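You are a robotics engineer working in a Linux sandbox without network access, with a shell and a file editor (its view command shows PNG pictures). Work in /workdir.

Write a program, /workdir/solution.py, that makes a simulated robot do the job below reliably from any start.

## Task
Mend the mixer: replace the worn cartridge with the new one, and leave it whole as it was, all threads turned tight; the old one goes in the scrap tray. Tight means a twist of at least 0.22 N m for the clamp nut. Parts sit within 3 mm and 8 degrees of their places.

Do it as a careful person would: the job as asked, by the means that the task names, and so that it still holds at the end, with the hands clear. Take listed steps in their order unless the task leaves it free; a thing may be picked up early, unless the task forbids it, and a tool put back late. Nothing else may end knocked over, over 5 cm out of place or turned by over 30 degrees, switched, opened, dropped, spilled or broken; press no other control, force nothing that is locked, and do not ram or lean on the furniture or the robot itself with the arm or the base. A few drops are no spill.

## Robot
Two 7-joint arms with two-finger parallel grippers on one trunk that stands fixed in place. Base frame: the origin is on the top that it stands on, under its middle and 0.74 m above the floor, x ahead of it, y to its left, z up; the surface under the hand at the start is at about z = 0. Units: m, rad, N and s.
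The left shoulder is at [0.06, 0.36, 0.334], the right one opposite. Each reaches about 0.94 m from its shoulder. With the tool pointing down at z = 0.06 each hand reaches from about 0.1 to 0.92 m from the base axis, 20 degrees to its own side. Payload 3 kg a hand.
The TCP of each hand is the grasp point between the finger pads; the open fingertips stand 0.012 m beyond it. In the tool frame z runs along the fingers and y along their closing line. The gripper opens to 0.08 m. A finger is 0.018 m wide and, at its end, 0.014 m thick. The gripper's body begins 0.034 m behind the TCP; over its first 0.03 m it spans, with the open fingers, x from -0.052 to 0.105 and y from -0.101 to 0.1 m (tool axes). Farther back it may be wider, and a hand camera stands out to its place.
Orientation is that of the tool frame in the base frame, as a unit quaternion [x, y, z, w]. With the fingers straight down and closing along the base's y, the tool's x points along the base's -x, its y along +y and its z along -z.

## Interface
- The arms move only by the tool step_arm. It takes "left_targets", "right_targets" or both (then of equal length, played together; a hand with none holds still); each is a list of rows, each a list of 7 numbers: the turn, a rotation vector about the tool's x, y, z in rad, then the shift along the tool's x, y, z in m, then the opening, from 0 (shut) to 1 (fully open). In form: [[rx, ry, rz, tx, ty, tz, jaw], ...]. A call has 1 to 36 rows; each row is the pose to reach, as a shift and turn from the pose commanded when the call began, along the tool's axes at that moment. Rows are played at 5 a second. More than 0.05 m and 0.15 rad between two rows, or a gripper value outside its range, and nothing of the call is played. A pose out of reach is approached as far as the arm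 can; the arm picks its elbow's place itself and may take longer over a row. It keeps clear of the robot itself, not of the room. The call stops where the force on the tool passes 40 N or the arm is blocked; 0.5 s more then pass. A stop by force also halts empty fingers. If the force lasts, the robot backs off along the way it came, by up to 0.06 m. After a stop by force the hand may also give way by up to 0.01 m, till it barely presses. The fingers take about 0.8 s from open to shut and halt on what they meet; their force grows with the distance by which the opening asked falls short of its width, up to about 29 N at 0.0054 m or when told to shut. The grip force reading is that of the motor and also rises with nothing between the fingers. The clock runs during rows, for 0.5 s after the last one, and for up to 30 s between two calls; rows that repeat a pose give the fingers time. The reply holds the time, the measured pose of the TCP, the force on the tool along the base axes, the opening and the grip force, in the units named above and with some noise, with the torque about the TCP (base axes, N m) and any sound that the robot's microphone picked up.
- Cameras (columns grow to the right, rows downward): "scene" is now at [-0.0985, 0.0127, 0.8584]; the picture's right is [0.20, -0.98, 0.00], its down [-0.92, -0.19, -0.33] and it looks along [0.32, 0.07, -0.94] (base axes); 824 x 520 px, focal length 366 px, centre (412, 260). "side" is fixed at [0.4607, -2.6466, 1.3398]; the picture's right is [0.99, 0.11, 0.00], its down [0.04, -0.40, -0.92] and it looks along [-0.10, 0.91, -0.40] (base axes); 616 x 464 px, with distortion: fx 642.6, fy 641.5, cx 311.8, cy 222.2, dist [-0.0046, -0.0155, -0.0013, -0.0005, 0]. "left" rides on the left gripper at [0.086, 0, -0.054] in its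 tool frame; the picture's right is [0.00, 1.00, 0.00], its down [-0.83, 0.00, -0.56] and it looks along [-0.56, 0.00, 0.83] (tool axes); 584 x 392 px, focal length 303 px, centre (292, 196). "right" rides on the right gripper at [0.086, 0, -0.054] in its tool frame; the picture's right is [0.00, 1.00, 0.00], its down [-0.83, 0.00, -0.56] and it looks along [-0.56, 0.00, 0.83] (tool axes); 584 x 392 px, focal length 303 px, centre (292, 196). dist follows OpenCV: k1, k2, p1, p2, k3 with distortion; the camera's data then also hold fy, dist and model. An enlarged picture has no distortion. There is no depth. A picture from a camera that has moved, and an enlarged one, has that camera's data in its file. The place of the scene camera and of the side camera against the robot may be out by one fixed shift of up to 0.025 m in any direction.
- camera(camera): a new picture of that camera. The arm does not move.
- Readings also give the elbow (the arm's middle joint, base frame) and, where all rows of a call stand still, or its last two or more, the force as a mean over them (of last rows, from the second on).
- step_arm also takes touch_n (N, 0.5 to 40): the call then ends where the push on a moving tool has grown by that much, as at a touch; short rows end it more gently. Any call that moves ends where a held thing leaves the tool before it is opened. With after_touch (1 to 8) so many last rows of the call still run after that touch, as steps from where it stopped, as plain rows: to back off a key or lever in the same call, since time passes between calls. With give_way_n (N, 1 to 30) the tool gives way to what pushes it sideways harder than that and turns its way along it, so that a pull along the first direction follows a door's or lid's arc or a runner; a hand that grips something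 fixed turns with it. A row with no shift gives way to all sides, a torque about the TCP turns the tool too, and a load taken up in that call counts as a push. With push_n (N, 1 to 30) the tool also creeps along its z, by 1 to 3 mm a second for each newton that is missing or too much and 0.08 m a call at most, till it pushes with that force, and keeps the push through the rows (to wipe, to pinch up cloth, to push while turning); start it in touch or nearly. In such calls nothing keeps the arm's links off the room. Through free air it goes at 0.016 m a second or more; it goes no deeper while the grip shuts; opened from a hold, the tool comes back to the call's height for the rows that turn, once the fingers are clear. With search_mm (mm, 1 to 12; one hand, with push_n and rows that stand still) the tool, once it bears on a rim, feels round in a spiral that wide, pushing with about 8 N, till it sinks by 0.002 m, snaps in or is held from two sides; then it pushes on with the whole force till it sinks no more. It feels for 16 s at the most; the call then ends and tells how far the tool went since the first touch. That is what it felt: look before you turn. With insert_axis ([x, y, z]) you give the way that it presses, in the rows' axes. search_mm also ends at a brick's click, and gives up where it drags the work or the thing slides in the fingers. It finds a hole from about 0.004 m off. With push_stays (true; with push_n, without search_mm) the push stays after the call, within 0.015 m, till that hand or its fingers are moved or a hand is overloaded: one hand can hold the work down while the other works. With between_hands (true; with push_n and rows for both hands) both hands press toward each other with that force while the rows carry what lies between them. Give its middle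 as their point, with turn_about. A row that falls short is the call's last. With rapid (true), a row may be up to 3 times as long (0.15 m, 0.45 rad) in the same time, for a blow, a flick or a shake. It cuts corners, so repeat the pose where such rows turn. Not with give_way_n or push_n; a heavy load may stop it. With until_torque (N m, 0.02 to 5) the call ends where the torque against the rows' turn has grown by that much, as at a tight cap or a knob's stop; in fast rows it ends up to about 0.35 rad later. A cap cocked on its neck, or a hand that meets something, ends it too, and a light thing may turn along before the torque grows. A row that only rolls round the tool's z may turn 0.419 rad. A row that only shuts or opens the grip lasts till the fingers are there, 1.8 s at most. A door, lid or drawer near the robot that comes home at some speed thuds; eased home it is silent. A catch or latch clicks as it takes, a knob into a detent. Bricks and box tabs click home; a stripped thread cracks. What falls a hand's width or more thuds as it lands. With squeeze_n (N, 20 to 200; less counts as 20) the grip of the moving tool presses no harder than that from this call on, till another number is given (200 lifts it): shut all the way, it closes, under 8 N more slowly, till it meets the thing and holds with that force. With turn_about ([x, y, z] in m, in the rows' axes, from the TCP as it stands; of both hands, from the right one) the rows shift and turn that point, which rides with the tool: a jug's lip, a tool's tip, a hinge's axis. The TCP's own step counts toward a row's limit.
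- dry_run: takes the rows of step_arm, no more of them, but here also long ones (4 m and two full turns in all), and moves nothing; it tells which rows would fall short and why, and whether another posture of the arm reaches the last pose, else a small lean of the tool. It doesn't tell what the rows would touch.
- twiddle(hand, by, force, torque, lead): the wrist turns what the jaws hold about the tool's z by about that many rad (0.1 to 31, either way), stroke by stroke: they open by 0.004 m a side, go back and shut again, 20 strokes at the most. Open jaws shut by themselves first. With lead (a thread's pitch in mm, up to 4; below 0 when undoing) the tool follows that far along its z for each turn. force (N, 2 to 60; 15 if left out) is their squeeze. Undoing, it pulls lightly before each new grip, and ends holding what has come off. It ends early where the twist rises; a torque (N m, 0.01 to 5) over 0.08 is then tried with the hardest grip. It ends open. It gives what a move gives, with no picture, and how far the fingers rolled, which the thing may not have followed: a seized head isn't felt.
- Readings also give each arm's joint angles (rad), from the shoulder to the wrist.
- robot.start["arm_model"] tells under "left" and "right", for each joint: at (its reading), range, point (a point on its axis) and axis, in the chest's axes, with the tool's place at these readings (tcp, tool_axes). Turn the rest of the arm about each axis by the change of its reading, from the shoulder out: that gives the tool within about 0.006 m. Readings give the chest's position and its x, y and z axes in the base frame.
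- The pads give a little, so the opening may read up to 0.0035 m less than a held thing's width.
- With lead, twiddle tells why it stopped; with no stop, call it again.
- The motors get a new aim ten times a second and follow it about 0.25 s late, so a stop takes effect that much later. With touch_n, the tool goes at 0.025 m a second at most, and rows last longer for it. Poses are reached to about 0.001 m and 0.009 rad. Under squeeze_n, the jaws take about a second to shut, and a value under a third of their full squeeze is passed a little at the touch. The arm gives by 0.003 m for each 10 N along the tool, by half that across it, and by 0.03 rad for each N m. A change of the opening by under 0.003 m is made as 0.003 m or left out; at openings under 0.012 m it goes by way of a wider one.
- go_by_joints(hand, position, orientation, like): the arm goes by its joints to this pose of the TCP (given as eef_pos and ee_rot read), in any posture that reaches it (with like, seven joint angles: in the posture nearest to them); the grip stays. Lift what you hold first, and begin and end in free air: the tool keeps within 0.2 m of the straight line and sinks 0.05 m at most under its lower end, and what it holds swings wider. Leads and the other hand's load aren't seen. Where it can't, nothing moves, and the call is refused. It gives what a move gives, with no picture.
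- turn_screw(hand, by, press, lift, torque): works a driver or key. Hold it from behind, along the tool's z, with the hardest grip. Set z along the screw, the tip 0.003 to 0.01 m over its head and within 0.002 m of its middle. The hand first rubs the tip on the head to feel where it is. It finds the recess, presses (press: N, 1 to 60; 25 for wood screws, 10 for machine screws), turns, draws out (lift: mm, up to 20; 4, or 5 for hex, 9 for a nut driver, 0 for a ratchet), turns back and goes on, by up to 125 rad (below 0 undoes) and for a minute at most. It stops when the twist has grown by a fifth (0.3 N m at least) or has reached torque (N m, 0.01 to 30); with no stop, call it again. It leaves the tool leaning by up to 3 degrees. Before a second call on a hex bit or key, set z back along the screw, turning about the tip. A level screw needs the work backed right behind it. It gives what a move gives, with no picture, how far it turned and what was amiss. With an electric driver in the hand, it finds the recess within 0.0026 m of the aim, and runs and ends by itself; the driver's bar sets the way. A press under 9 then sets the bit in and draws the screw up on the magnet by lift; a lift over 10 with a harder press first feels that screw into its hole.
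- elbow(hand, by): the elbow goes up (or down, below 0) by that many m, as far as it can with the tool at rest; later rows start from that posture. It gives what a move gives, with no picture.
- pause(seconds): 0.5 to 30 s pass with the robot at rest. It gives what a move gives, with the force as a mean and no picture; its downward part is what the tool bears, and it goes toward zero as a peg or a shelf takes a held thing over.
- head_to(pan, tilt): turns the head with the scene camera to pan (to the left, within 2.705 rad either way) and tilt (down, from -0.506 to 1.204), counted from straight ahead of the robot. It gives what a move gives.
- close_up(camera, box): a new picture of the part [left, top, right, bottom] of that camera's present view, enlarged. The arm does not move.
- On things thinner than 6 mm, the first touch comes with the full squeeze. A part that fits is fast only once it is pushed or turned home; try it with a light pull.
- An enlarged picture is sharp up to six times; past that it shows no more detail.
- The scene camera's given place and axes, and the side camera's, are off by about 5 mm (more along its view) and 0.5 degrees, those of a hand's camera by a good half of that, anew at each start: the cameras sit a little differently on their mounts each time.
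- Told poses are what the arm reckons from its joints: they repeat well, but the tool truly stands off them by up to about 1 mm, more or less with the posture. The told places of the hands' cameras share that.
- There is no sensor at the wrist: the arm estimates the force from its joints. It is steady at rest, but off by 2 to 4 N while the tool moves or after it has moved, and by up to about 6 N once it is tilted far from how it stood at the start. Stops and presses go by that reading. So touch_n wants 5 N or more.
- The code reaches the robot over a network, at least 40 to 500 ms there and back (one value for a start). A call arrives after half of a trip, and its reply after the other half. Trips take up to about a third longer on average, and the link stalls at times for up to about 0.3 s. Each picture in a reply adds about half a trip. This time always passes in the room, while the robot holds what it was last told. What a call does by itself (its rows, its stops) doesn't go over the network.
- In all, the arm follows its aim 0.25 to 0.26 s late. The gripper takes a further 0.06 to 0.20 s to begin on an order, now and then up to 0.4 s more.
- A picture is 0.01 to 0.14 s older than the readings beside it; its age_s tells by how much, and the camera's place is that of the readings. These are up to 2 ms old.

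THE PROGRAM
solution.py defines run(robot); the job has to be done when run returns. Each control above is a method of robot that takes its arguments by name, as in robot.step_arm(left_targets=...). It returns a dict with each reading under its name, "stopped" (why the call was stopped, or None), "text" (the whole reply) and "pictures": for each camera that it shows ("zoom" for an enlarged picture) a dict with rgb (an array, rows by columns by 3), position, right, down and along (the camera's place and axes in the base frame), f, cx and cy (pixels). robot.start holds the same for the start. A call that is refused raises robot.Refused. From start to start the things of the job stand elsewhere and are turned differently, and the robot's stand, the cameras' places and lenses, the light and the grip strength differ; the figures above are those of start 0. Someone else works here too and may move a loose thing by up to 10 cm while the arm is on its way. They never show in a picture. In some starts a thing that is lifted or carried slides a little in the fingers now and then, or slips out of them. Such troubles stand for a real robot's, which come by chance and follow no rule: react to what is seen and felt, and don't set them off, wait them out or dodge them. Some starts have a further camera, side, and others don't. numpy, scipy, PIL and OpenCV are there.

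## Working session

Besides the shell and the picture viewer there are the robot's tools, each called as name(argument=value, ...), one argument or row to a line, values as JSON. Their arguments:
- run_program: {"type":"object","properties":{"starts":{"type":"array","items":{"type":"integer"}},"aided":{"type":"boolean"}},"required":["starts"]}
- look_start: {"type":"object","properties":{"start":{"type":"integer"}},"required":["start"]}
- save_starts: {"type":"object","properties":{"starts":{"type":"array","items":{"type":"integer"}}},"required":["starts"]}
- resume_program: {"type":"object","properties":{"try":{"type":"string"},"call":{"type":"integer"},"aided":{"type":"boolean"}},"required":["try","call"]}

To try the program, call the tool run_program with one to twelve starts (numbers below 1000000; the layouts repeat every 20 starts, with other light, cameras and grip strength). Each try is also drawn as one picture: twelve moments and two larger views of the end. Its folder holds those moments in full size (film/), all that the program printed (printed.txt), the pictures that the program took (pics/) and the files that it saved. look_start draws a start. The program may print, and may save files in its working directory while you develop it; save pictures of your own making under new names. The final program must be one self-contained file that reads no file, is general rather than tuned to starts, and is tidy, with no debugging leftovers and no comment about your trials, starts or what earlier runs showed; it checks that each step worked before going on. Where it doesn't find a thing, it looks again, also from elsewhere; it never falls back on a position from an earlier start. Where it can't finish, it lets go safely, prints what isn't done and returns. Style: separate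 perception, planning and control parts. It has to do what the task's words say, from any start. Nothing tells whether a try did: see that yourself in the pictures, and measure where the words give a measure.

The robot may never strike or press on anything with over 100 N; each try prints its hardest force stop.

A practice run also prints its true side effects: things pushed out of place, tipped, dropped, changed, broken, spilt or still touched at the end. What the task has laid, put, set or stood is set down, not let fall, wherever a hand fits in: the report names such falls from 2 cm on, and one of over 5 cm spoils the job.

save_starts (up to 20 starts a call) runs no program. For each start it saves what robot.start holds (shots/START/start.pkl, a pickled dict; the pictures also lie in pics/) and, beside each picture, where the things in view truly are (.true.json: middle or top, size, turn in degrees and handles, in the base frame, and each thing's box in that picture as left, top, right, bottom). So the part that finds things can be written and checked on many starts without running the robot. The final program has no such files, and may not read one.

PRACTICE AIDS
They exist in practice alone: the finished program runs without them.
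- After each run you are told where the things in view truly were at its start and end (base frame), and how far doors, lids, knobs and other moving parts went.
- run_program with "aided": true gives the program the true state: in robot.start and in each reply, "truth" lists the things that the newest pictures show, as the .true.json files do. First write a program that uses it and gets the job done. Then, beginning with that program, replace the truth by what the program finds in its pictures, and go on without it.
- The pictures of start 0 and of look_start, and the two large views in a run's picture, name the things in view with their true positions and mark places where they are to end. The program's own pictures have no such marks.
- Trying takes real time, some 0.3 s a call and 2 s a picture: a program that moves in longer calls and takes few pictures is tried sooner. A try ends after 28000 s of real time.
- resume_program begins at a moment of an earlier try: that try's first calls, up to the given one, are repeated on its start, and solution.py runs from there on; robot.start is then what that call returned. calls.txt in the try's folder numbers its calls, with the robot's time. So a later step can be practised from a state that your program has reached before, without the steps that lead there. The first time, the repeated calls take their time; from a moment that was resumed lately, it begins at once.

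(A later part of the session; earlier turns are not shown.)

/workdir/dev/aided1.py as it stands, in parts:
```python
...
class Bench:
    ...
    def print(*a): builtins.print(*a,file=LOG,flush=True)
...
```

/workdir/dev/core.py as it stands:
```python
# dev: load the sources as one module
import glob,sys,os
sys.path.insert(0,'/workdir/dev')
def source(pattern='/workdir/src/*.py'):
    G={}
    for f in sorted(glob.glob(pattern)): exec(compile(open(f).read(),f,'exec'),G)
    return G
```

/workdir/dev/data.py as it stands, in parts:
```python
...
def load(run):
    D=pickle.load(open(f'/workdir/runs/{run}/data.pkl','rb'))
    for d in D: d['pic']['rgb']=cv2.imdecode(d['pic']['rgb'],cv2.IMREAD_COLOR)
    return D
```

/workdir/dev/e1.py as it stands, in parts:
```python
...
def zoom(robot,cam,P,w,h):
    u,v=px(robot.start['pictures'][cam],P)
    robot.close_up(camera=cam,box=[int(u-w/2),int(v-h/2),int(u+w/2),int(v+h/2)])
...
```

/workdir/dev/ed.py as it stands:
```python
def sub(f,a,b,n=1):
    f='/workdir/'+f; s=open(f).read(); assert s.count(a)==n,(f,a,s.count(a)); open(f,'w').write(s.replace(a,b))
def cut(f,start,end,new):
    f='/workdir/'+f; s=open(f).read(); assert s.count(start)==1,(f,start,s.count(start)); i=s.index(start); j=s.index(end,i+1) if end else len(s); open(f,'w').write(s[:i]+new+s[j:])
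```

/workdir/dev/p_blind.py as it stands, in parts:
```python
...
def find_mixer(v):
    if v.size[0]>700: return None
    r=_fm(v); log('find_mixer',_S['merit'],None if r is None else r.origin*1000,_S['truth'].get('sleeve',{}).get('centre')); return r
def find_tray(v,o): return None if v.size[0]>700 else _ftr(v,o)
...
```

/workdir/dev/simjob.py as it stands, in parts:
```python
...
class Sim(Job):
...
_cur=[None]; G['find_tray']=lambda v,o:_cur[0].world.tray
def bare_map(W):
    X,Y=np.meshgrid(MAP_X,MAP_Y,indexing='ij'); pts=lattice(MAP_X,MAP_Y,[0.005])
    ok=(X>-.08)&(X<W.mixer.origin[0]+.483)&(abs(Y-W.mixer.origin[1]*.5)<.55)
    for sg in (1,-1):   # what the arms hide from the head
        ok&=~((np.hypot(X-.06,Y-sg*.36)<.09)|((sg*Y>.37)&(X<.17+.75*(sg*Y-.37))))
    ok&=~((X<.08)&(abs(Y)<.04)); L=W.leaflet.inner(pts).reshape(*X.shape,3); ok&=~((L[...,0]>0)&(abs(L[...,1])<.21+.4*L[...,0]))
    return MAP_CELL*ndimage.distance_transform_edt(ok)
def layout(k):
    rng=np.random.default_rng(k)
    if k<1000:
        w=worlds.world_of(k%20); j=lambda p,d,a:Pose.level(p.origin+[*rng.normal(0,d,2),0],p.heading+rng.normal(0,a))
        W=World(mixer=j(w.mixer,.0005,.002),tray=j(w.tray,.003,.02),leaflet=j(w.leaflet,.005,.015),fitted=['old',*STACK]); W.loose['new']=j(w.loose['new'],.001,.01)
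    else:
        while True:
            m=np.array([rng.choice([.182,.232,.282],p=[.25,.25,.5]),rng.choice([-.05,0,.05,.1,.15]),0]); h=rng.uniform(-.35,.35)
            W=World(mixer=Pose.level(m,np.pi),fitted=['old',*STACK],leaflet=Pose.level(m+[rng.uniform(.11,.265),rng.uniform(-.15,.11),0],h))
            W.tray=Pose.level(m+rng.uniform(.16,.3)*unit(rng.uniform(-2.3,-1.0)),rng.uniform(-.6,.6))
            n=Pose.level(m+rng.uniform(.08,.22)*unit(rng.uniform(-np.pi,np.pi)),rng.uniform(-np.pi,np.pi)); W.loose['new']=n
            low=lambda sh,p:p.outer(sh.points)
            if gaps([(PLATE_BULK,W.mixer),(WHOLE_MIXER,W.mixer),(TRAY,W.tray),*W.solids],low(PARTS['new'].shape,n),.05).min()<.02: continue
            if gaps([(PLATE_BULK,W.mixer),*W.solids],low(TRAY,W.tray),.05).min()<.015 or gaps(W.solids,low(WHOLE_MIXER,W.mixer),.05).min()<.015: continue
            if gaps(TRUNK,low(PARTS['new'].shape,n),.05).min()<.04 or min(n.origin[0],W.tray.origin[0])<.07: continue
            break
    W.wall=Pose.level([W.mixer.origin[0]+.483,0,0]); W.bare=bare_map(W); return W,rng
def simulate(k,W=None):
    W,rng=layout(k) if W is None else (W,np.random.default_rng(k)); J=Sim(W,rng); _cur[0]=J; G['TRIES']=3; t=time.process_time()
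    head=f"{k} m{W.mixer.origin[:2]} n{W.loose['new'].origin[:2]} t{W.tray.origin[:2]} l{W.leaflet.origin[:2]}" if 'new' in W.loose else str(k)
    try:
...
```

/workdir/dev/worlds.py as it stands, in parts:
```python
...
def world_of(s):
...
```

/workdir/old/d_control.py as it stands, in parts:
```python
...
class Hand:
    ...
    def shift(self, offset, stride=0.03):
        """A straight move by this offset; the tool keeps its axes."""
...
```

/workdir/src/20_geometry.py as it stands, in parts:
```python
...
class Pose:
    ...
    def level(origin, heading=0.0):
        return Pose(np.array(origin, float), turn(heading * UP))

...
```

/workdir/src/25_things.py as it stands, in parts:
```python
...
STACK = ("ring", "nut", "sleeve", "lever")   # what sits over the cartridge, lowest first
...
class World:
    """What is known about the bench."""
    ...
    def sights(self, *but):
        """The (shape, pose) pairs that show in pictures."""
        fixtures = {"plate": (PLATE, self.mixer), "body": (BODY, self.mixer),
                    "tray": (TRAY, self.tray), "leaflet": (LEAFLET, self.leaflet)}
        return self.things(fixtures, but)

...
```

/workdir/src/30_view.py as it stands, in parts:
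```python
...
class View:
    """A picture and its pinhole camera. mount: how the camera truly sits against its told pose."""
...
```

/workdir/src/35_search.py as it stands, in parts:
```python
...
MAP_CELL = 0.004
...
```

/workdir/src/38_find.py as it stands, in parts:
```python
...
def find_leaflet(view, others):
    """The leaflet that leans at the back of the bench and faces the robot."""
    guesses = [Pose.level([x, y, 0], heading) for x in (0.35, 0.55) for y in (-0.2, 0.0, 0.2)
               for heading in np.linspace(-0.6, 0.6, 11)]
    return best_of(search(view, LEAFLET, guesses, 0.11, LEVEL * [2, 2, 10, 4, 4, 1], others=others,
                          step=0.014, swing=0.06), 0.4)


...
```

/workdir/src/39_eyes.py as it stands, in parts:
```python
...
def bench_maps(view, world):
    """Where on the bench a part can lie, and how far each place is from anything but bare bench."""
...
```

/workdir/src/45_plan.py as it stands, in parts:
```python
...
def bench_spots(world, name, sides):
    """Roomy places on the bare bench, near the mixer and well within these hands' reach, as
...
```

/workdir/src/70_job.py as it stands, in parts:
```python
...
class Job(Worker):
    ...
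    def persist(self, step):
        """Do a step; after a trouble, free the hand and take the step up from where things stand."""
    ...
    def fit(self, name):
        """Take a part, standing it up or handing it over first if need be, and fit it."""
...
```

```bash
cd /workdir; cat src/40_reach.py; cat src/25_things.py; cat src/10_head.py
```

```text
# =============================================================================
# Planning: reach, clearance and routes
# =============================================================================

REACH = (0.305, 0.76)          # of the wrist from its shoulder, seen from above
TWIST_RANGE = (-2.0, 1.85)     # of the last joint, as far as the elbow stays up
INWARD = 1.6                   # the bearing from a shoulder past which the wrist is behind the mast
HANDEDNESS = {"left": 1, "right": -1}
FULL_OPENING = 0.08
HOVER = 0.08                   # how far back from its work a hand arrives and looks
TRAVEL_HEIGHT = 0.078          # whatever travels stays above all that stands loose on the bench
TOUCHING, ROOMY = 0.0015, 0.02


@dataclass(frozen=True)
class Move:
    """A pose for a hand to work in, and how wide its fingers are as it comes and goes."""
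    side: str
    tool: Pose
    opening: float
    shift: np.ndarray = None   # the way that it is then to go, if any

    def is_like(self, other):
        return self.side == other.side and close_to(self.tool, other.tool, 0.03, 0.3)


def close_to(pose, other, distance, angle):
    return (np.linalg.norm(pose.origin - other.origin) < distance
            and np.linalg.norm(turn_between(pose.axes, other.axes)) < angle)


def tool_axes(yaw, pitch=0.0, roll=0.0):
    """At zero the tool points down and its camera looks along x. Pitch raises the camera."""
    return Rotation.from_euler("ZXY", [yaw, roll, np.pi + pitch]).as_matrix()


def yaw_of(tool):
    return bearing(tool.axes[:, 1]) - np.pi / 2


def backed(tool, distance):
    return tool.shifted(-distance * tool.axes[:, 2])


def stance_of(side, tool):
    """A tool pose as seen from the shoulder: distance, bearing, height, twist, pitch and roll."""
    way, (x_up, y_up, z_up) = tool.origin - SHOULDERS[side], tool.axes[2]
    twist = HANDEDNESS[side] * wrap(yaw_of(tool) - bearing(way))
    return np.array([np.hypot(*way[:2]), bearing(way), way[2], twist, np.arctan2(x_up, -z_up),
                     np.arcsin(np.clip(y_up, -1, 1))])


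def tool_at(side, stance):
    distance, azimuth, height, twist, pitch, roll = stance
    return Pose(SHOULDERS[side] + distance * unit(azimuth) + height * UP,
                tool_axes(azimuth + HANDEDNESS[side] * twist, pitch, roll))


def rest_move(side):
    return Move(side, tool_at(side, [0.38, 0.32 * HANDEDNESS[side], 0.38, 0, 0, 0]), FULL_OPENING)


def strain(side, tool):
    """How awkward a pose is for this arm; infinite where it is out of reach."""
    distance, azimuth, _, twist, _, _ = stance_of(side, backed(tool, HINGE_BACK))
    if not (REACH[0] <= distance <= REACH[1] and TWIST_RANGE[0] <= twist <= TWIST_RANGE[1]
            and -HANDEDNESS[side] * azimuth <= INWARD):
        return np.inf
    return (0.02 * twist ** 2 + 0.1 * ramp(abs(twist), 1.55, 2.0)
            + 0.2 * ramp(distance, REACH[0] + 0.04, REACH[0]) + 0.2 * ramp(distance, 0.66, REACH[1]))


@lru_cache(maxsize=64)
def cloud(shape):
    return np.vstack([shape.points, shape.skin[0]])


@lru_cache(maxsize=64)
def hand_cloud(opening):
    """Points all over the hand, in the tool frame."""
    return np.vstack([cloud(fingers(opening)), cloud(HAND), cloud(WRIST)])


@lru_cache(maxsize=1)
def hand_corners():
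    """The points of the hand that can be its lowest."""
    points = hand_cloud(FULL_OPENING)
    return points[ConvexHull(points).vertices]


@lru_cache(maxsize=64)
def corridor(opening):
    """Points that the hand passes on its way in from its hover pose."""
    return np.vstack([hand_cloud(opening), hand_cloud(opening)[::3] - HOVER * UP]
                     + [cloud(HAND)[::2] - back * UP for back in (0.025, 0.05)]
                     + [fingers(opening).points - back * UP for back in (0.012, 0.025, 0.04)])


def forearm_cloud(side, tool):
    """Points all over the forearm, as it stands with the elbow up."""
    pivot, along = backed(tool, HINGE_BACK).origin, tool.axes[:, 2]
    home = SHOULDERS[side] - pivot
    slope = np.interp(np.hypot(*home[:2]), REACH, (1.1, 0.45))
    to_elbow = np.cos(slope) * unit(bearing(home)) + np.sin(slope) * UP
    level = np.cross(to_elbow, UP)
    hinge = np.cross(along, to_elbow) + 1e-6 * level
    hinge *= np.sign(hinge @ level) / np.linalg.norm(hinge)
    forearm = Pose(pivot + HINGE_OFFSET * np.cross(hinge, along),
                   np.column_stack([to_elbow, hinge, np.cross(to_elbow, hinge)]))
    return forearm.outer(cloud(FOREARM))


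def gaps(obstacles, points, enough=ROOMY):
    """The least distance of the points from each obstacle, counted up to enough."""
    least = np.full(len(obstacles), enough)
    for index, (shape, pose) in enumerate(obstacles):
        local = pose.inner(points)
        near = ((local > shape.low - enough) & (local < shape.high + enough)).all(1)
        if near.any():
            least[index] = min(enough, shape.distance(local[near]).min())
    return least


def crowding(obstacles, points):
    """A cost for coming near things; infinite where the points touch one, or the bench."""
    if points[:, 2].min() < TOUCHING:
        return np.inf
    room = gaps(obstacles, points)
    return np.inf if (room < TOUCHING).any() else 0.4 * np.sum((1 - room / ROOMY) ** 3)


def but_trunk(obstacles):
    return [thing for thing in obstacles if thing[0] not in (MAST, ARM_COLUMN)]


def crowding_of(obstacles, move, hand=corridor):
    """The cost of a move for what the hand and the forearm come near."""
    return (crowding(obstacles, move.tool.outer(hand(move.opening)))
            + crowding(but_trunk(obstacles), forearm_cloud(move.side, move.tool)))


def cheapest_first(offers, surcharge):
    """The options of (cost, option) pairs, in the order of cost plus surcharge. The surcharge is
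    only worked out as far as needed; an infinite one rules an option out."""
    waiting = []
    for index, (cost, option) in enumerate(sorted(offers, key=lambda offer: offer[0])):
        while waiting and waiting[0][0] <= cost + 0.03:
            yield heapq.heappop(waiting)[2]
        total = cost + surcharge(option) if cost < np.inf else cost
        if total < np.inf:
            heapq.heappush(waiting, (total, index, option))
    yield from (option for _, _, option in sorted(waiting))


def stances_along(corners, stride=0.03, swing=0.12):
    """Stances in short steps through these corners, without the first."""
    steps = []
    for start, end in zip(corners, corners[1:]):
        out, round_, up, twist, pitch, roll = np.abs(end - start)
        count = max(np.linalg.norm([out, round_ * max(start[0], end[0]), up]) / stride,
                    np.linalg.norm([round_ + twist, pitch, roll]) / swing)
        steps += list(np.linspace(start, end, int(np.ceil(count)) + 1)[1:])
    return steps


def plan_routes(obstacles, side, start, goal, points):
    """Ways from a stance to a tool pose: up, across as low as the things on the way allow, and
    down. points: the hand and its load, in the tool frame. The robot minds its own trunk."""
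    obstacles, end = but_trunk(obstacles), stance_of(side, goal)
    lower, higher = sorted([start[2], end[2]])

    def clouds(stances):
        tools = [tool_at(side, stance) for stance in stances]
        return np.vstack([tool.outer(points) for tool in tools]
                         + [forearm_cloud(side, tool) for tool in tools])

    def raise_clear(track):
        """Lift a level track until the way is free. Gives how far that is over both its ends."""
        swept = clouds([track[0], *stances_along(track, 0.02, 0.15)])
        for rise in np.arange(max(0.0, TRAVEL_HEIGHT - swept[:, 2].min()), 0.3, 0.012):
            if (gaps(obstacles, swept + rise * UP) >= wanted).all():
                track[:, 2] += rise
                upright = stances_along([start, track[0]]) + stances_along([track[-1], end])
                free = (gaps(obstacles, clouds([end, *upright])) >= np.minimum(wanted, 0.004)).all()
                return max(0.0, track[0, 2] - higher) if free and track[0, 2] < 0.45 else np.inf
        return np.inf

    wanted = np.minimum(*(gaps(obstacles, clouds([stance])) for stance in (start, end))) - 0.002
    turn_first, turn_last = np.r_[start[:3], end[3:]], np.r_[end[:3], start[3:]]
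    farther, nearer = ((start + end) / 2 + [out, 0, 0, 0, 0, 0] for out in (0.07, -0.08))
    nearer[0] = max(nearer[0], REACH[0] + 0.01)
    offers = []
    for cost, height in [(0.0, higher)] + [(0.2, lower)] * int(higher > lower + 0.05):
        for rank, between in enumerate(([], [turn_first], [turn_last], [nearer], [farther])):
            track = np.array([start, *between, end])
            track[:, 2] = height
            offers.append((cost + 0.03 * rank, track))
    for track in cheapest_first(offers, raise_clear):
        yield [tool_at(side, stance) for stance in stances_along([start, *track, end])]
@dataclass(frozen=True)
class Part:
    """A part of the mixer. Heights count from its foot; its x points along its handle or tab."""
    title: str
    shape: Shape
    seat: float            # height of its foot in the whole mixer
    entry: float           # height of its foot where it meets what it is fitted over
    grip: float            # where the TCP holds it along its axis, with the palm clear of the stem
    waists: tuple          # and where from other directions
    width: float           # how wide it is there
    leeway: float = 0.009  # how far it may slide down the pads and still be fitted
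    topple: float = 0.7    # the tilt from which it surely drops back on its foot
    keyed: bool = False    # its x must point along the spout

    @property
    def radius(self):
        return self.shape.profile[:, 0].max()

    @property
    def height(self):
        return self.shape.high[2]

    def lowest(self, pose):
        return pose.outer(self.shape.points)[:, 2].min()


def cartridge(side, shoulder, stem):
    return Shape([(0, 0), (0.016, 0), (0.0175, 0.0016), (0.0175, 0.0319), (0.012, 0.0319),
                  (0.012, 0.0523), (0.0108, 0.054), (0, 0.054)], [STEM, TAB],
                 tints=((0.031, side), (0.032, shoulder), (0.0545, "grey"), (1.0, stem)), spacing=0.0015)


STEM = Block((-0.0045, -0.0045, 0.054), (0.0045, 0.0045, 0.0705))
TAB = Block((0.0165, -0.0026, 0.0265), (0.0207, 0.0026, 0.0315))
HANDLE = Block((0.018, -0.0093, 0.0205), (0.0825, 0.0093, 0.0262), lean=-0.133)
PARTS = {
    "lever": Part("lever", Shape(
        [(0, 0), (0.0234, 0), (0.0234, 0.0232), (0.0198, 0.027), (0, 0.027)], [HANDLE],
        [(0.008, side * 0.005, 0.0271, 0.0024) for side in (1, -1)]),
        0.123, 0.140, 0.016, (0.012, 0.006), 0.048, keyed=True),
    "sleeve": Part("cover sleeve", Shape(
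        [(0.0254, 0), (0.027, 0), (0.027, 0.03), (0.025, 0.032), (0.014, 0.032), (0.014, 0.029),
         (0.0254, 0.029)]), 0.088, 0.116, 0.0195, (0.016, 0.008), 0.054, leeway=0.003),
    "nut": Part("clamp nut", Shape(
        [(0.0213, 0), (0.0238, 0), (0.0238, 0.0218), (0.013, 0.022), (0.013, 0.019),
         (0.0213, 0.019)], tints=((1.0, "brass"),)), 0.092, 0.111, 0.0145, (0.011, 0.005), 0.048),
    "ring": Part("pressure ring", Shape(
        [(0.0129, 0), (0.0185, 0), (0.0185, 0.01), (0.0129, 0.01)], tints=((1.0, "black"),),
        spacing=0.0015), 0.100, 0.123, 0.0145, (0.005, 0.008), 0.037),
    "old": Part("worn cartridge", cartridge("furred", "brass", "brass"),
                0.068, 0.100, 0.049, (0.046, 0.05), 0.024, topple=0.3),
    "new": Part("new cartridge", cartridge("blue", "blue", "grey"),
                0.068, 0.100, 0.049, (0.046, 0.05), 0.024, topple=0.3, keyed=True),
}

STEM_ALONE, TAB_ALONE = (Shape(blocks=[block], spacing=0.0008) for block in (STEM, TAB))
STACK = ("ring", "nut", "sleeve", "lever")   # what sits over the cartridge, lowest first

PLATE_TOP, TRAY_FLOOR, TRAY_RIM = 0.010, 0.004, 0.028
SCREWS = [(x, y, 0.0112, 0.0045) for x in (-0.038, 0.05) for y in (-0.058, 0.058)]
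PLATE_FACE = Block((-0.0502, -0.0702, 0.0085), (0.0625, 0.0702, 0.0085))
SPOUT = Block((0.02, -0.0154, 0.0546), (0.0972, 0.0154, 0.0652), lean=-0.149)
PLATE = Shape(blocks=[PLATE_FACE], marks=SCREWS, tints=((1.0, "pale"),), spacing=0.003)
BODY = Shape([(0, 0.01), (0.0267, 0.01), (0.0267, 0.088), (0.0208, 0.088), (0.0208, 0.1),
              (0.0178, 0.1), (0.0178, 0.068), (0, 0.068)], [SPOUT],
             tints=((0.0885, "chrome"), (1.0, "brass")))
WHOLE_MIXER = Shape(
    [(0, 0.01), (0.0267, 0.01), (0.027, 0.118), (0.0235, 0.12), (0.0235, 0.1468), (0.0198, 0.15),
     (0, 0.15)],
    [PLATE_FACE, SPOUT, Block((0.018, -0.0098, 0.144), (0.0825, 0.0098, 0.1492), lean=-0.133)],
    SCREWS, tints=((0.009, "pale"), (1.0, "chrome")), spacing=0.004)
TRAY = Shape(blocks=[Block((-0.055, -0.05, 0), (0.055, 0.05, TRAY_FLOOR))]
             + [Block((x, -0.05, 0), (x + 0.003, 0.05, TRAY_RIM)) for x in (-0.055, 0.052)]
             + [Block((-0.055, y, 0), (0.055, y + 0.003, TRAY_RIM)) for y in (-0.05, 0.047)],
             tints=((1.0, "red"),), spacing=0.006)
LEAFLET = Shape(blocks=[Block((-0.08, -0.21, 0.133), (0.22, 0.21, 0.134), lean=-1.083)],
                tints=((1.0, "pale"),), spacing=0.012)

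# What stands in the hands' way, where that is more than what the pictures show of it
PLATE_BULK = Shape(blocks=[Block((-0.051, -0.071, 0), (0.063, 0.071, PLATE_TOP))], spacing=0.05)
LEAFLET_BULK = Shape(blocks=[Block((-0.058, -0.22, 0.089), (0.247, 0.22, 0.15), lean=-1.083),
                             Block((0.14, -0.22, 0), (0.2, 0.22, 0.24)),
                             Block((0, -0.22, 0), (0.2, 0.22, 0.01))], spacing=0.05)
WALL = Shape(blocks=[Block((0, -1.5, 0), (0.5, 1.5, 1.5))], spacing=0.5)
STRANGER = Shape([(0, 0), (0.035, 0), (0.035, 0.072), (0, 0.072)], spacing=0.02)
MAST = Shape([(0, 0), (0.05, 0), (0.05, 0.3), (0, 0.3)],
             [Block((-0.125, -0.035, 0.27), (-0.055, 0.035, 0.87), lean=-0.24)], spacing=0.02)
ARM_COLUMN = Shape([(0, 0), (0.095, 0), (0.095, 0.22), (0.13, 0.22), (0.13, 0.45), (0, 0.45)],
                   [Block((-0.16, -0.095, 0), (0, 0.095, 0.06))], spacing=0.02)
SHOULDERS = {"left": np.array([0.06, 0.36, 0.0]), "right": np.array([0.06, -0.36, 0.0])}
TRUNK = [(MAST, Pose.level([0, 0, 0]))] + [(ARM_COLUMN, Pose.level(at)) for at in SHOULDERS.values()]


# The hand, in the tool frame
HAND_CAMERA = np.array([0.086, 0.0, -0.054])
HAND = Shape(blocks=[Block((-0.022, -0.104, -0.06), (0.022, 0.104, -0.034)),
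                     Block((-0.032, -0.104, -0.12), (0.032, 0.104, -0.06)),
                     Block((0.02, -0.015, -0.075), (0.106, 0.015, -0.034)),
                     Block((-0.055, -0.03, -0.11), (-0.03, 0.03, -0.045))], spacing=0.013)
WRIST = Shape(blocks=[Block((-0.05, -0.06, -0.27), (0.05, 0.06, -0.12))], spacing=0.03)

# The forearm, from the wrist's hinge: x toward the elbow, y along the hinge
HINGE_BACK, HINGE_OFFSET = 0.207, 0.088
FOREARM = Shape(blocks=[Block((-0.065, -0.14, -0.065), (0.12, 0.14, 0.065)),
                        Block((0.12, -0.11, -0.075), (0.3, 0.11, 0.075))], spacing=0.018)


@lru_cache(maxsize=64)
def fingers(opening):
    """The two fingers in the tool frame."""
    gap, blocks = opening / 2, []
    for inner, outer, half, top, tip in ((0.0, 0.015, 0.0095, -0.012, 0.012),
                                         (0.005, 0.028, 0.011, -0.034, -0.012)):
        blocks += [Block((-half, gap + inner, top), (half, gap + outer, tip)),
                   Block((-half, -gap - outer, top), (half, -gap - inner, tip))]
    return Shape(blocks=blocks, spacing=0.006)


@dataclass
class World:
    """What is known about the bench."""
    mixer: Pose = None                             # on its axis at bench level, x along the spout
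    tray: Pose = None
    leaflet: Pose = None                           # middle of its foot edge, x pointing into it
    wall: Pose = None                              # on the far edge of the bench, x pointing into it
    fitted: list = field(default_factory=list)     # parts on their seats, lowest first
    loose: dict = field(default_factory=dict)      # the poses of the other parts, where known
    strangers: list = field(default_factory=list)  # places found taken by something not yet named
    bench: np.ndarray = None                       # map of where parts can lie
    bare: np.ndarray = None                        # map of the distance from what is not bare bench

    @property
    def summit(self):
        """The height of the mixer as it stands."""
        return max([BODY.high[2]] + [PARTS[name].seat + PARTS[name].height for name in self.fitted])

    @property
    def solids(self):
        """The (shape, pose) pairs of the large things, within which no part can lie."""
        return TRUNK + [thing for thing in ((LEAFLET_BULK, self.leaflet), (WALL, self.wall))
                        if thing[1] is not None]

    def seat(self, name):
        return self.mixer.shifted(PARTS[name].seat * UP)

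    def things(self, fixtures, but):
        poses = {**{name: self.seat(name) for name in self.fitted}, **self.loose}
        things = {**{name: (PARTS[name].shape, pose) for name, pose in poses.items()}, **fixtures}
        return [thing for name, thing in things.items() if name not in but and thing[1] is not None]

    def sights(self, *but):
        """The (shape, pose) pairs that show in pictures."""
        fixtures = {"plate": (PLATE, self.mixer), "body": (BODY, self.mixer),
                    "tray": (TRAY, self.tray), "leaflet": (LEAFLET, self.leaflet)}
        return self.things(fixtures, but)

    def obstacles(self, *but):
        """The (shape, pose) pairs that a hand has to keep clear of."""
        fixtures = {"plate": (PLATE_BULK, self.mixer), "body": (BODY, self.mixer),
                    "tray": (TRAY, self.tray)}
        return (self.things(fixtures, but) + self.solids
                + [(STRANGER, Pose.level(place)) for place in self.strangers])

    def is_aloft(self, point):
        """Whether a point of a part is up on the mixer, be it on the lever's handle."""
        return point[2] > 0.06 and np.linalg.norm((point - self.mixer.origin)[:2]) < 0.05

    def floor(self, point):
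        """The height of what lies under this point."""
        for shape, pose, height in ((PLATE_BULK, self.mixer, PLATE_TOP), (TRAY, self.tray, TRAY_FLOOR)):
            if pose is not None:
                local = pose.inner(point)[:2]
                if (local > shape.low[:2]).all() and (local < shape.high[:2]).all():
                    return height
        return 0.0
"""Replace the worn cartridge of a basin mixer with the new one.

The mixer is taken apart from the top (lever, cover sleeve, clamp nut, pressure
ring), the worn cartridge goes into the scrap tray, and the mixer is built up
again round the new cartridge in the order of its leaflet.

Perception fits the things' shapes to their edges in the pictures, planning picks
holds, places and routes that are in reach and clear, and control carries them
out, checks each step and takes it up again after a trouble.

Lengths are in metres and angles in radians, in the robot's base frame.
"""
import heapq
import re
from contextlib import suppress
from dataclasses import dataclass, field, replace
from functools import cached_property, lru_cache, partial
from itertools import chain, islice, product

import cv2
import numpy as np
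from scipy import ndimage
from scipy.optimize import least_squares
from scipy.spatial import ConvexHull
from scipy.spatial.transform import Rotation


class Trouble(Exception):
    """A step did not work."""


class Stopped(Trouble):
    """An arm met something, or fell short of where it was to go."""


class Unreachable(Trouble):
    """No arm has a way to any of the poses that would do."""


class Slipped(Trouble):
    """The part has left the fingers."""


# What a step is tried again after: its own troubles, and pictures that a fit can make nothing of
SETBACKS = (Trouble, ValueError, IndexError, cv2.error)
```

```bash
cd /workdir; ls runs | tail -12; ls runs/055*141* ; cat runs/055*141*/printed.txt | cut -c1-200 | head -30; ls shots/1 shots/81; cat dev/worlds.py; sed -n 1,200p src/38_find.py | grep -n "def bench_maps" -A40
```

```text
054_start130
054_start131
054_start132
054_start133
055_start134
055_start135
055_start136
055_start137
055_start138
055_start139
055_start140
055_start141
calls.txt
film
film.png
pics
printed.txt
solution.py
trying again: there is no hold on the clamp nut with which to fit it
trying again: there is no hold on the clamp nut with which to fit it
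trying again: there is no hold on the clamp nut with which to fit it
trying again: there is no hold on the clamp nut with which to fit it
trying again: there is no hold on the clamp nut with which to fit it
trying again: there is no hold on the clamp nut with which to fit it
trying again: there is no hold on the clamp nut with which to fit it
trying again: there is no hold on the clamp nut with which to fit it
trying again: there is no hold on the clamp nut with which to fit it
Stopped: there is no hold on the clamp nut with which to fit it. Not done: fit the clamp nut; fit the cover sleeve; fit the lever; see that the worn cartridge is in the tray, and clear the hands
shots/1:
pics
start.pkl

shots/81:
pics
start.pkl
from core import source
import numpy as np, json, glob, time, itertools
G=source('/workdir/src/[1234]*.py'); globals().update(G)
np.set_printoptions(suppress=True,precision=3,linewidth=170)
def world_of(s):
    T={t['name']:t for t in json.load(open(glob.glob(f'/workdir/shots/{s}/pics/*scene.true.json')[0]))['things']}
    t=T['scrap tray']; L=T['mixer leaflet']; h=np.radians(L['yaw']+90); n=T['new cartridge']
    W=World(mixer=Pose.level([*T['cover sleeve']['centre'][:2],0],np.pi),tray=Pose.level([*t.get('top',t.get('centre'))[:2],0],np.radians(t['yaw'])),
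      leaflet=Pose.level(np.array([*L['centre'][:2],0])-.0965*unit(h),h),fitted=['old',*STACK])
    W.loose['new']=Pose.level([*n['centre'][:2],0],np.radians(n['yaw']-90))
    X,Y=np.meshgrid(MAP_X,MAP_Y,indexing='ij'); W.bare=np.minimum(.6-X,.55-abs(Y))
    return W
```

```bash
cd /workdir; grep -n "def bench_maps" -A32 src/*.py | cut -d- -f3- | cut -c1-150; ls runs/055_start141/pics | head -30; ls runs/055_start141/pics | wc -l; cat dev/rec.py | head -40; cat src/30_view.py | grep -n "class View" -A40 | head -80
```

```text
src/39_eyes.py:81:def bench_maps(view, world):
    """Where on the bench a part can lie, and how far each place is from anything but bare bench."""
    blue = bench_top(view)
    hull = cv2.convexHull(cv2.findNonZero(blue.astype(np.uint8)))
    bench = cv2.fillConvexPoly(np.zeros(blue.shape, np.uint8), hull, 1).astype(bool)
    behind_known = top_map(view, cover(view, world.sights("leaflet"), 4)) > 0.1
    free = distance_from(world.solids, lattice(MAP_X, MAP_Y, [0.005])).reshape(bench.shape) > 0
    return (ndimage.binary_erosion(bench, iterations=5) & free,
            MAP_CELL * ndimage.distance_transform_edt(bench & (blue | behind_known)))


def is_bare(view, place, radius, screens):
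    """Whether the bench is bare round a place, as far as it shows past these things."""
    points = place + lattice(*[np.arange(-radius, radius, 0.003)] * 2, [0.0])
    pixels = view.project(points[np.linalg.norm(points - place, axis=1) < radius])
    pixels = pixels[view.frames(pixels) & (sample(np.float32(cover(view, screens, 8)), pixels) < 0.1)]
    return len(pixels) < 20 or np.mean(sample(view.colours["bench"], pixels) < 0.3) < 0.1


def examine(views, world, name, spot, earlier=()):
    """The merit of the best sighting of a part near a spot, however it lies, and its pose in each
    view. The last view is searched, and all are used to measure it. earlier: poses to try too."""
    shape, view, screens = PARTS[name].shape, views[-1], world.sights(name)
    if world.is_aloft(spot):
        searches = [partial(find_on_mixer, view, world, name, screens)]
    else:
        searches = [partial(find_at, view, world, name, spot, screens),
                    partial(find_leaning, view, world, name, spot, screens)]
    best = None
    for find in searches:
        for rough in [*earlier, *(sighting.pose for sighting in find()[:3])]:
            for doubt, bonus in ((LEVEL, 1.1), (ANYHOW, 1.0)) if len(views) > 1 else ((LEVEL, 1.1),):
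                poses = reconcile(views, shape, rough, doubt, screens)
000_left.json
000_left.png
000_right.json
000_right.png
000_scene.json
000_scene.png
000_side.json
000_side.png
001_zoom.json
001_zoom.png
007_zoom.json
007_zoom.png
012_zoom.json
012_zoom.png
016_zoom.json
016_zoom.png
021_zoom.json
021_zoom.png
026_zoom.json
026_zoom.png
027_zoom.json
027_zoom.png
042_zoom.json
042_zoom.png
046_zoom.json
046_zoom.png
047_zoom.json
047_zoom.png
053_zoom.json
053_zoom.png
702
# dev: load recorded perception calls
import pickle,json,glob,os,numpy as np,sys
from PIL import Image
sys.path.insert(0,'/workdir/dev')
from core import source
G=source(); globals().update({k:v for k,v in G.items() if not k.startswith('__')})
np.set_printoptions(suppress=True,precision=1,linewidth=200)
class Run:
    def __init__(s,name):
        s.d='/workdir/runs/'+name; s.rec=pickle.load(open(s.d+'/rec.pkl','rb'))
        s.pics=[(f[:-5]+'.png',json.load(open(f))) for f in sorted(glob.glob(s.d+'/pics/*zoom.json'))]
    def pic(s,origin,centre,focal,n):
        c=[(i,f,j) for i,(f,j) in enumerate(s.pics) if np.abs(np.array(j['position'])-origin).max()<2e-4 and abs(j['cx']-.5-centre[0])<.11 and abs(j['cy']-.5-centre[1])<.11 and abs(j['f']-focal)<.11]
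        assert c,'no pic'
        i,f,j=c[0]; return dict(j,rgb=np.array(Image.open(f).convert('RGB'))),f
    def live(s,x,n=0):
        if isinstance(x,tuple) and x and isinstance(x[0],str):
            if x[0]=='Pose': return Pose(x[1],x[2])
            if x[0]=='View':
                p,f=s.pic(x[1],x[2],x[3],n); v=View(p); v.camera=s.live(x[4]); v.told=s.live(x[5]); v.file=f; return v
            if x[0]=='World': return World(**{k:s.live(v) for k,v in x[1].items()})
            if x[0]=='Shape':
                if isinstance(x[1],float): return fingers(round(x[1],4))
                return PARTS[x[1]].shape if x[1] in PARTS else G[x[1]]
        if isinstance(x,dict): return {k:s.live(v) for k,v in x.items()}
        if isinstance(x,list): return [s.live(v) for v in x]
        return x
    def calls(s,fn):
        for r in s.rec:
            if r['fn']==fn: yield r['n'],s.live(r['args']),r['truth']
def true_pose(n,truth):
    t=truth.get(n)
    if not t or 'centre' not in t or t['tilt']>8: return None
    h=np.radians(t['yaw']-90)
    return Pose.level(np.array([*t['centre'][:2],t['foot_top_z'][0]])-unit(h)*{'lever':.0298,'new':.0015,'old':.0015}.get(n,0),h)
18:class View:
19-    """A picture and its pinhole camera. mount: how the camera truly sits against its told pose."""
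20-
21-    def __init__(self, picture, mount=None):
22-        self.rgb = np.ascontiguousarray(picture["rgb"], np.uint8)
23-        axes = Rotation.from_matrix(np.transpose([picture[k] for k in ("right", "down", "along")]))
24-        self.told = Pose(np.array(picture["position"], float), axes.as_matrix())
25-        self.camera = self.told if mount is None else self.told @ mount
26-        self.focal = picture["f"]
27-        self.centre = np.array([picture["cx"], picture["cy"]]) - 0.5
28-        self.size = np.array(self.rgb.shape[1::-1])
29-        self.smeared = {}
30-
31-    def project(self, points):
32-        local = self.camera.inner(points)
33-        return self.centre + self.focal * local[..., :2] / np.maximum(local[..., 2:], 1e-3)
34-
35-    def frames(self, pixels, margin=2):
36-        return ((pixels >= margin) & (pixels < self.size - 1 - margin)).all(-1)
37-
38-    def scale(self, point):
39-        """Pixels to the metre at this point."""
40-        return self.focal / max(self.camera.inner(point)[2], 0.01)
41-
42-    @cached_property
43-    def edges(self):
44-        """For each pixel the strength of its edge, as a vector at twice the normal's angle."""
45-        lab = cv2.cvtColor(self.rgb.astype(np.float32) / 255, cv2.COLOR_RGB2Lab)
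46-        lab = cv2.GaussianBlur(lab, (0, 0), 0.9)
47-        across, down = (cv2.Scharr(lab, cv2.CV_32F, *d) / 32 for d in ((1, 0), (0, 1)))
48-        tensor = np.dstack([(across ** 2 - down ** 2).sum(2), 2 * (across * down).sum(2)])
49-        return tensor / (np.linalg.norm(tensor, axis=2, keepdims=True) ** 0.5 + 1e-6)
50-
51-    @cached_property
52-    def faint(self):
53-        """The edge strength that counts half, going by the picture's grain."""
54-        return 0.5 + 2.5 * float(np.percentile(np.linalg.norm(self.edges, axis=2), 30))
55-
56-    def soft_edges(self, blur):
57-        """The edges' directions, smeared over so many pixels, with lengths up to one."""
58-        blur = round(max(blur, 0.5), 1)
```

```bash
cd /workdir/dev; cat > t_bare.py <<'EOF'
# dev: real bare maps of the 20 layouts, from the survey pictures of runs 054/055
import sys,glob,json,pickle,numpy as np
from PIL import Image
from core import source
G=source('/workdir/src/*.py'); globals().update({k:v for k,v in G.items() if not k.startswith('__')})
import worlds
out={}
for d in sorted(glob.glob('/workdir/runs/05[45]_start*')):
    s=int(d.split('start')[1]); 
    pics=[(f,json.load(open(f))) for f in sorted(glob.glob(d+'/pics/*zoom.json'))[:14]]
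    sc=[(f,j) for f,j in pics if j['position'][2]>.75]
    f0=sc[0][1]['f']; whole=[(f,j) for f,j in sc if abs(j['f']-f0)<1]
    f,j=whole[-1]; v=View(dict(j,rgb=np.array(Image.open(f[:-5]+'.png').convert('RGB'))))
    W=World(fitted=['old',*STACK]); m=find_mixer(v); w=worlds.world_of(s%20)
    W.mixer=Pose.level(m.origin*[1,1,0],m.heading); W.leaflet=find_leaflet(v,W.sights('leaflet')); W.tray=find_tray(v,W.sights('tray','leaflet'))
    W.wall=Pose.level([W.mixer.origin[0]+.483,0,0])
    b,bare=bench_maps(v,W)
    P=lambda p:(p.origin,p.heading)
    out[s%20]=dict(bare=bare,mixer=P(W.mixer),leaflet=P(W.leaflet),tray=P(W.tray))
    print(s,len(whole),np.round(W.mixer.origin[:2],3),np.round(w.mixer.origin[:2],3),np.round(W.leaflet.origin[:2],3),np.round(w.leaflet.origin[:2],3),np.round(W.tray.origin[:2],3),np.round(w.tray.origin[:2],3),flush=True)
pickle.dump(out,open('bare20.pkl','wb'))
EOF
export OMP_NUM_THREADS=1 OPENBLAS_NUM_THREADS=1; time python3 t_bare.py
```

```text
122 3 [0.295 0.108] [0.282 0.1  ] [0.512 0.049] [0.493 0.045] [ 0.17  -0.035] [ 0.156 -0.042]
123 3 [0.238 0.06 ] [0.232 0.05 ] [0.49  0.129] [0.478 0.117] [ 0.345 -0.126] [ 0.336 -0.133]
124 3 [0.286 0.087] [0.282 0.1  ] [ 0.558 -0.019] [ 0.543 -0.012] [ 0.258 -0.182] [ 0.25  -0.165]
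125 3 [0.263 0.115] [0.282 0.1  ] [0.501 0.159] [0.515 0.144] [ 0.265 -0.187] [ 0.283 -0.2  ]
126 3 [0.291 0.117] [0.282 0.1  ] [0.523 0.11 ] [0.506 0.094] [ 0.265 -0.081] [ 0.252 -0.094]
127 3 [0.194 0.01 ] [0.182 0.   ] [0.428 0.014] [ 0.409 -0.001] [ 0.173 -0.233] [ 0.159 -0.24 ]
128 3 [0.276 0.014] [0.282 0.   ] [0.413 0.017] [0.418 0.003] [ 0.162 -0.128] [ 0.166 -0.141]
129 3 [ 0.28  -0.023] [0.282 0.   ] [0.398 0.087] [0.399 0.109] [ 0.239 -0.253] [ 0.239 -0.231]
130 3 [0.291 0.17 ] [0.282 0.15 ] [0.479 0.152] [0.469 0.135] [0.358 0.014] [ 0.35  -0.005]
131 3 [0.292 0.085] [0.282 0.1  ] [0.442 0.177] [0.425 0.19 ] [ 0.251 -0.134] [ 0.238 -0.115]
132 3 [0.276 0.099] [0.282 0.1  ] [0.431 0.06 ] [0.432 0.064] [ 0.188 -0.12 ] [ 0.192 -0.117]
133 3 [0.272 0.167] [0.282 0.15 ] [0.453 0.254] [0.459 0.239] [ 0.328 -0.099] [ 0.337 -0.115]
134 3 [0.285 0.141] [0.282 0.15 ] [ 0.555 -0.011] [0.532 0.006] [ 0.308 -0.028] [ 0.304 -0.017]
135 3 [0.254 0.159] [0.232 0.15 ] [0.511 0.218] [0.483 0.209] [ 0.15  -0.095] [ 0.128 -0.104]
136 3 [ 0.289 -0.002] [0.282 0.   ] [ 0.526 -0.013] [ 0.519 -0.009] [ 0.389 -0.146] [ 0.385 -0.144]
137 3 [0.264 0.166] [0.282 0.15 ] [0.399 0.03 ] [0.415 0.016] [ 0.199 -0.122] [ 0.218 -0.137]
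138 3 [0.304 0.115] [0.282 0.1  ] [0.452 0.16 ] [0.426 0.139] [ 0.306 -0.1  ] [ 0.28  -0.114]
139 3 [ 0.278 -0.007] [0.282 0.   ] [ 0.46  -0.005] [0.465 0.001] [ 0.334 -0.227] [ 0.336 -0.218]
140 3 [0.306 0.024] [0.282 0.   ] [ 0.485 -0.038] [ 0.455 -0.064] [ 0.193 -0.12 ] [ 0.168 -0.143]
141 3 [0.185 0.083] [0.182 0.1  ] [0.318 0.106] [0.311 0.122] [ 0.107 -0.15 ] [ 0.101 -0.131]
real	1m19.346s
user	1m18.889s
sys	0m0.372s
```

```bash
cd /workdir/dev; cat > t_tmp.py <<'EOF'
from ed import *
sub('dev/simjob.py',"    W.wall=Pose.level([W.mixer.origin[0]+.483,0,0]); W.bare=bare_map(W); return W,rng",
"""    W.wall=Pose.level([W.mixer.origin[0]+.483,0,0]); W.bare=bare_map(W)
    if k<1000:
        b=BARE[k%20]; W.bare=ndimage.shift(b['bare'],((W.mixer.origin-b['mixer'][0])[:2]+rng.normal(0,.003,2))/MAP_CELL,order=1,mode='nearest')
    return W,rng""")
sub('dev/simjob.py',"def layout(k):","BARE=pickle.load(open('/workdir/dev/bare20.pkl','rb'))\ndef layout(k):")
EOF
python3 t_tmp.py; export OMP_NUM_THREADS=1 OPENBLAS_NUM_THREADS=1; time G=0 W=300 python3 simjob.py 'range(1,120,20)'
```

```text
1 m[0.182 0.1  ] n[ 0.174 -0.03 ] t[ 0.097 -0.128] l[0.309 0.125] ok 11 r^lever v(0.24,0.24) r^sleeve v(0.26,0.32) r^nut v(0.38,-0.20) r^ring v(0.22,-0.08) r^old v(0.24,-0.02) l^old v(0.10,-0.13) r^new r^ring r^nut r^sleeve r^lever
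21 m[0.182 0.101] n[ 0.175 -0.029] t[ 0.106 -0.131] l[0.307 0.117] ok 11 r^lever v(0.24,0.24) r^sleeve v(0.28,0.32) r^nut v(0.38,-0.20) r^ring v(0.24,-0.02) r^old v(0.22,-0.08) l^old v(0.11,-0.13) r^new r^ring r^nut r^sleeve r^lever
41 m[0.181 0.1  ] n[ 0.173 -0.031] t[ 0.103 -0.135] l[0.312 0.117] ok 11 r^lever v(0.26,0.24) r^sleeve v(0.28,0.32) r^nut v(0.38,-0.20) r^ring v(0.24,-0.02) r^old v(0.22,-0.08) l^old v(0.10,-0.13) r^new r^ring r^nut r^sleeve r^lever
61 m[0.182 0.099] n[ 0.177 -0.031] t[ 0.098 -0.136] l[0.315 0.118] ok 11 r^lever v(0.26,0.24) r^sleeve v(0.28,0.32) r^nut v(0.24,-0.02) r^ring v(0.40,-0.22) r^old v(0.22,-0.08) l^old v(0.10,-0.14) r^new r^ring r^nut r^sleeve r^lever
101 m[0.182 0.099] n[ 0.175 -0.031] t[ 0.103 -0.132] l[0.32  0.128] ok 11 r^lever v(0.26,0.24) r^sleeve v(0.24,-0.02) r^nut v(0.28,0.32) r^ring v(0.38,-0.18) r^old v(0.12,-0.02) l^old v(0.10,-0.13) r^new r^ring r^nut r^sleeve r^lever
81 m[0.182 0.1  ] n[ 0.175 -0.029] t[ 0.103 -0.127] l[0.318 0.128] ok 11 r^lever v(0.26,0.24) r^sleeve v(0.28,0.32) r^nut v(0.24,-0.02) r^ring v(0.38,-0.18) r^old v(0.22,-0.08) l^old v(0.10,-0.13) r^new r^ring r^nut r^sleeve r^lever
6 ok 6 grips [0 6] cpu 14
real	0m42.539s
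user	1m23.246s
sys	0m0.152s
```

```bash
cd /workdir/dev; cat > t_141.py <<'EOF'
from simjob import *
import simjob
W,rng=layout(1)
W.fitted=['new','ring']; W.loose={'nut':Pose.level([.221,.319,0]),'lever':Pose.level([.26,.24,0],np.pi),'sleeve':Pose.level([.241,-.02,0]),'old':Pose.level([.101,-.131,.004])}
for h in (np.pi,2.5,-2.5,0,1.5,-1.5):
    W2=World(**{k:(v.copy() if isinstance(v,(list,dict)) else v) for k,v in W.__dict__.items()}); W2.loose['lever']=Pose.level([.26,.24,0],h)
    J=Sim(W2,rng); simjob._cur[0]=J; G['TRIES']=2
    try: J.persist(lambda:J.fit('nut')); r='ok'
    except Trouble as e: r=str(e)
    print(h,r,' '.join(J.log)[:300])
print([(round(c,2),p[:2]) for c,p in bench_spots(W,'nut',{'right'})[:12]])
EOF
export OMP_NUM_THREADS=1 OPENBLAS_NUM_THREADS=1; time python3 t_141.py; grep -n "step_arm\|dry_run" ../runs/055_start141/calls.txt | sed -n 150,153p | cut -c1-300
```

```text
3.141592653589793 ok r^nut/12 v(0.24,0.32) r^nut
2.5 ok r^nut/-20 v(0.26,0.32) r^nut
-2.5 there is no hold on the clamp nut with which to fit it r^nut/8 v(0.18,0.26) r^nut/12 v(0.18,0.26) r^nut/8 v(0.18,0.26) r^nut/12 v(0.18,0.26) r^nut/8 v(0.18,0.26) r^nut/8 v(0.18,0.26) !there is no hold on the clamp nut wi r^nut/12 v(0.18,0.26) r^nut/8 v(0.18,0.26) r^nut/12 v(0.18,0.26) r^nut/12 v(0.18,0.26) r^nut/8 v(0.18,0.26) r^nut/12 v(0.18,0.26)
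0 ok r^nut/8 v(0.18,0.24) r^nut/8 v(0.18,0.24) r^nut/8 v(0.18,0.24) r^nut/8 v(0.18,0.24) r^nut/8 v(0.18,0.24) r^nut/4
1.5 ok r^nut/8 v(0.18,0.24) r^nut/4
-1.5 ok r^nut/8 v(0.18,0.24) r^nut/4
[(np.float64(0.84), array([0.1 , 0.22])), (np.float64(0.85), array([0.12, 0.22])), (np.float64(0.85), array([0.08, 0.2 ])), (np.float64(0.93), array([0.22, 0.32])), (np.float64(0.96), array([0.08, 0.16])), (np.float64(0.99), array([0.08, 0.22])), (np.float64(0.99), array([0.28, 0.32])), (np.float64(1.0), array([0.08, 0.18])), (np.float64(1.01), array([0.24, 0.32])), (np.float64(1.01), array([0.14, 0.22])), (np.float64(1.04), array([0.26, 0.32])), (np.float64(1.06), array([0.2, 0.3]))]
190:190 425.5 s step_arm
192:192 426.5 s dry_run
193:193 430.5 s step_arm
195:195 432.4 s dry_run
real	0m35.092s
user	0m35.042s
sys	0m0.044s
```

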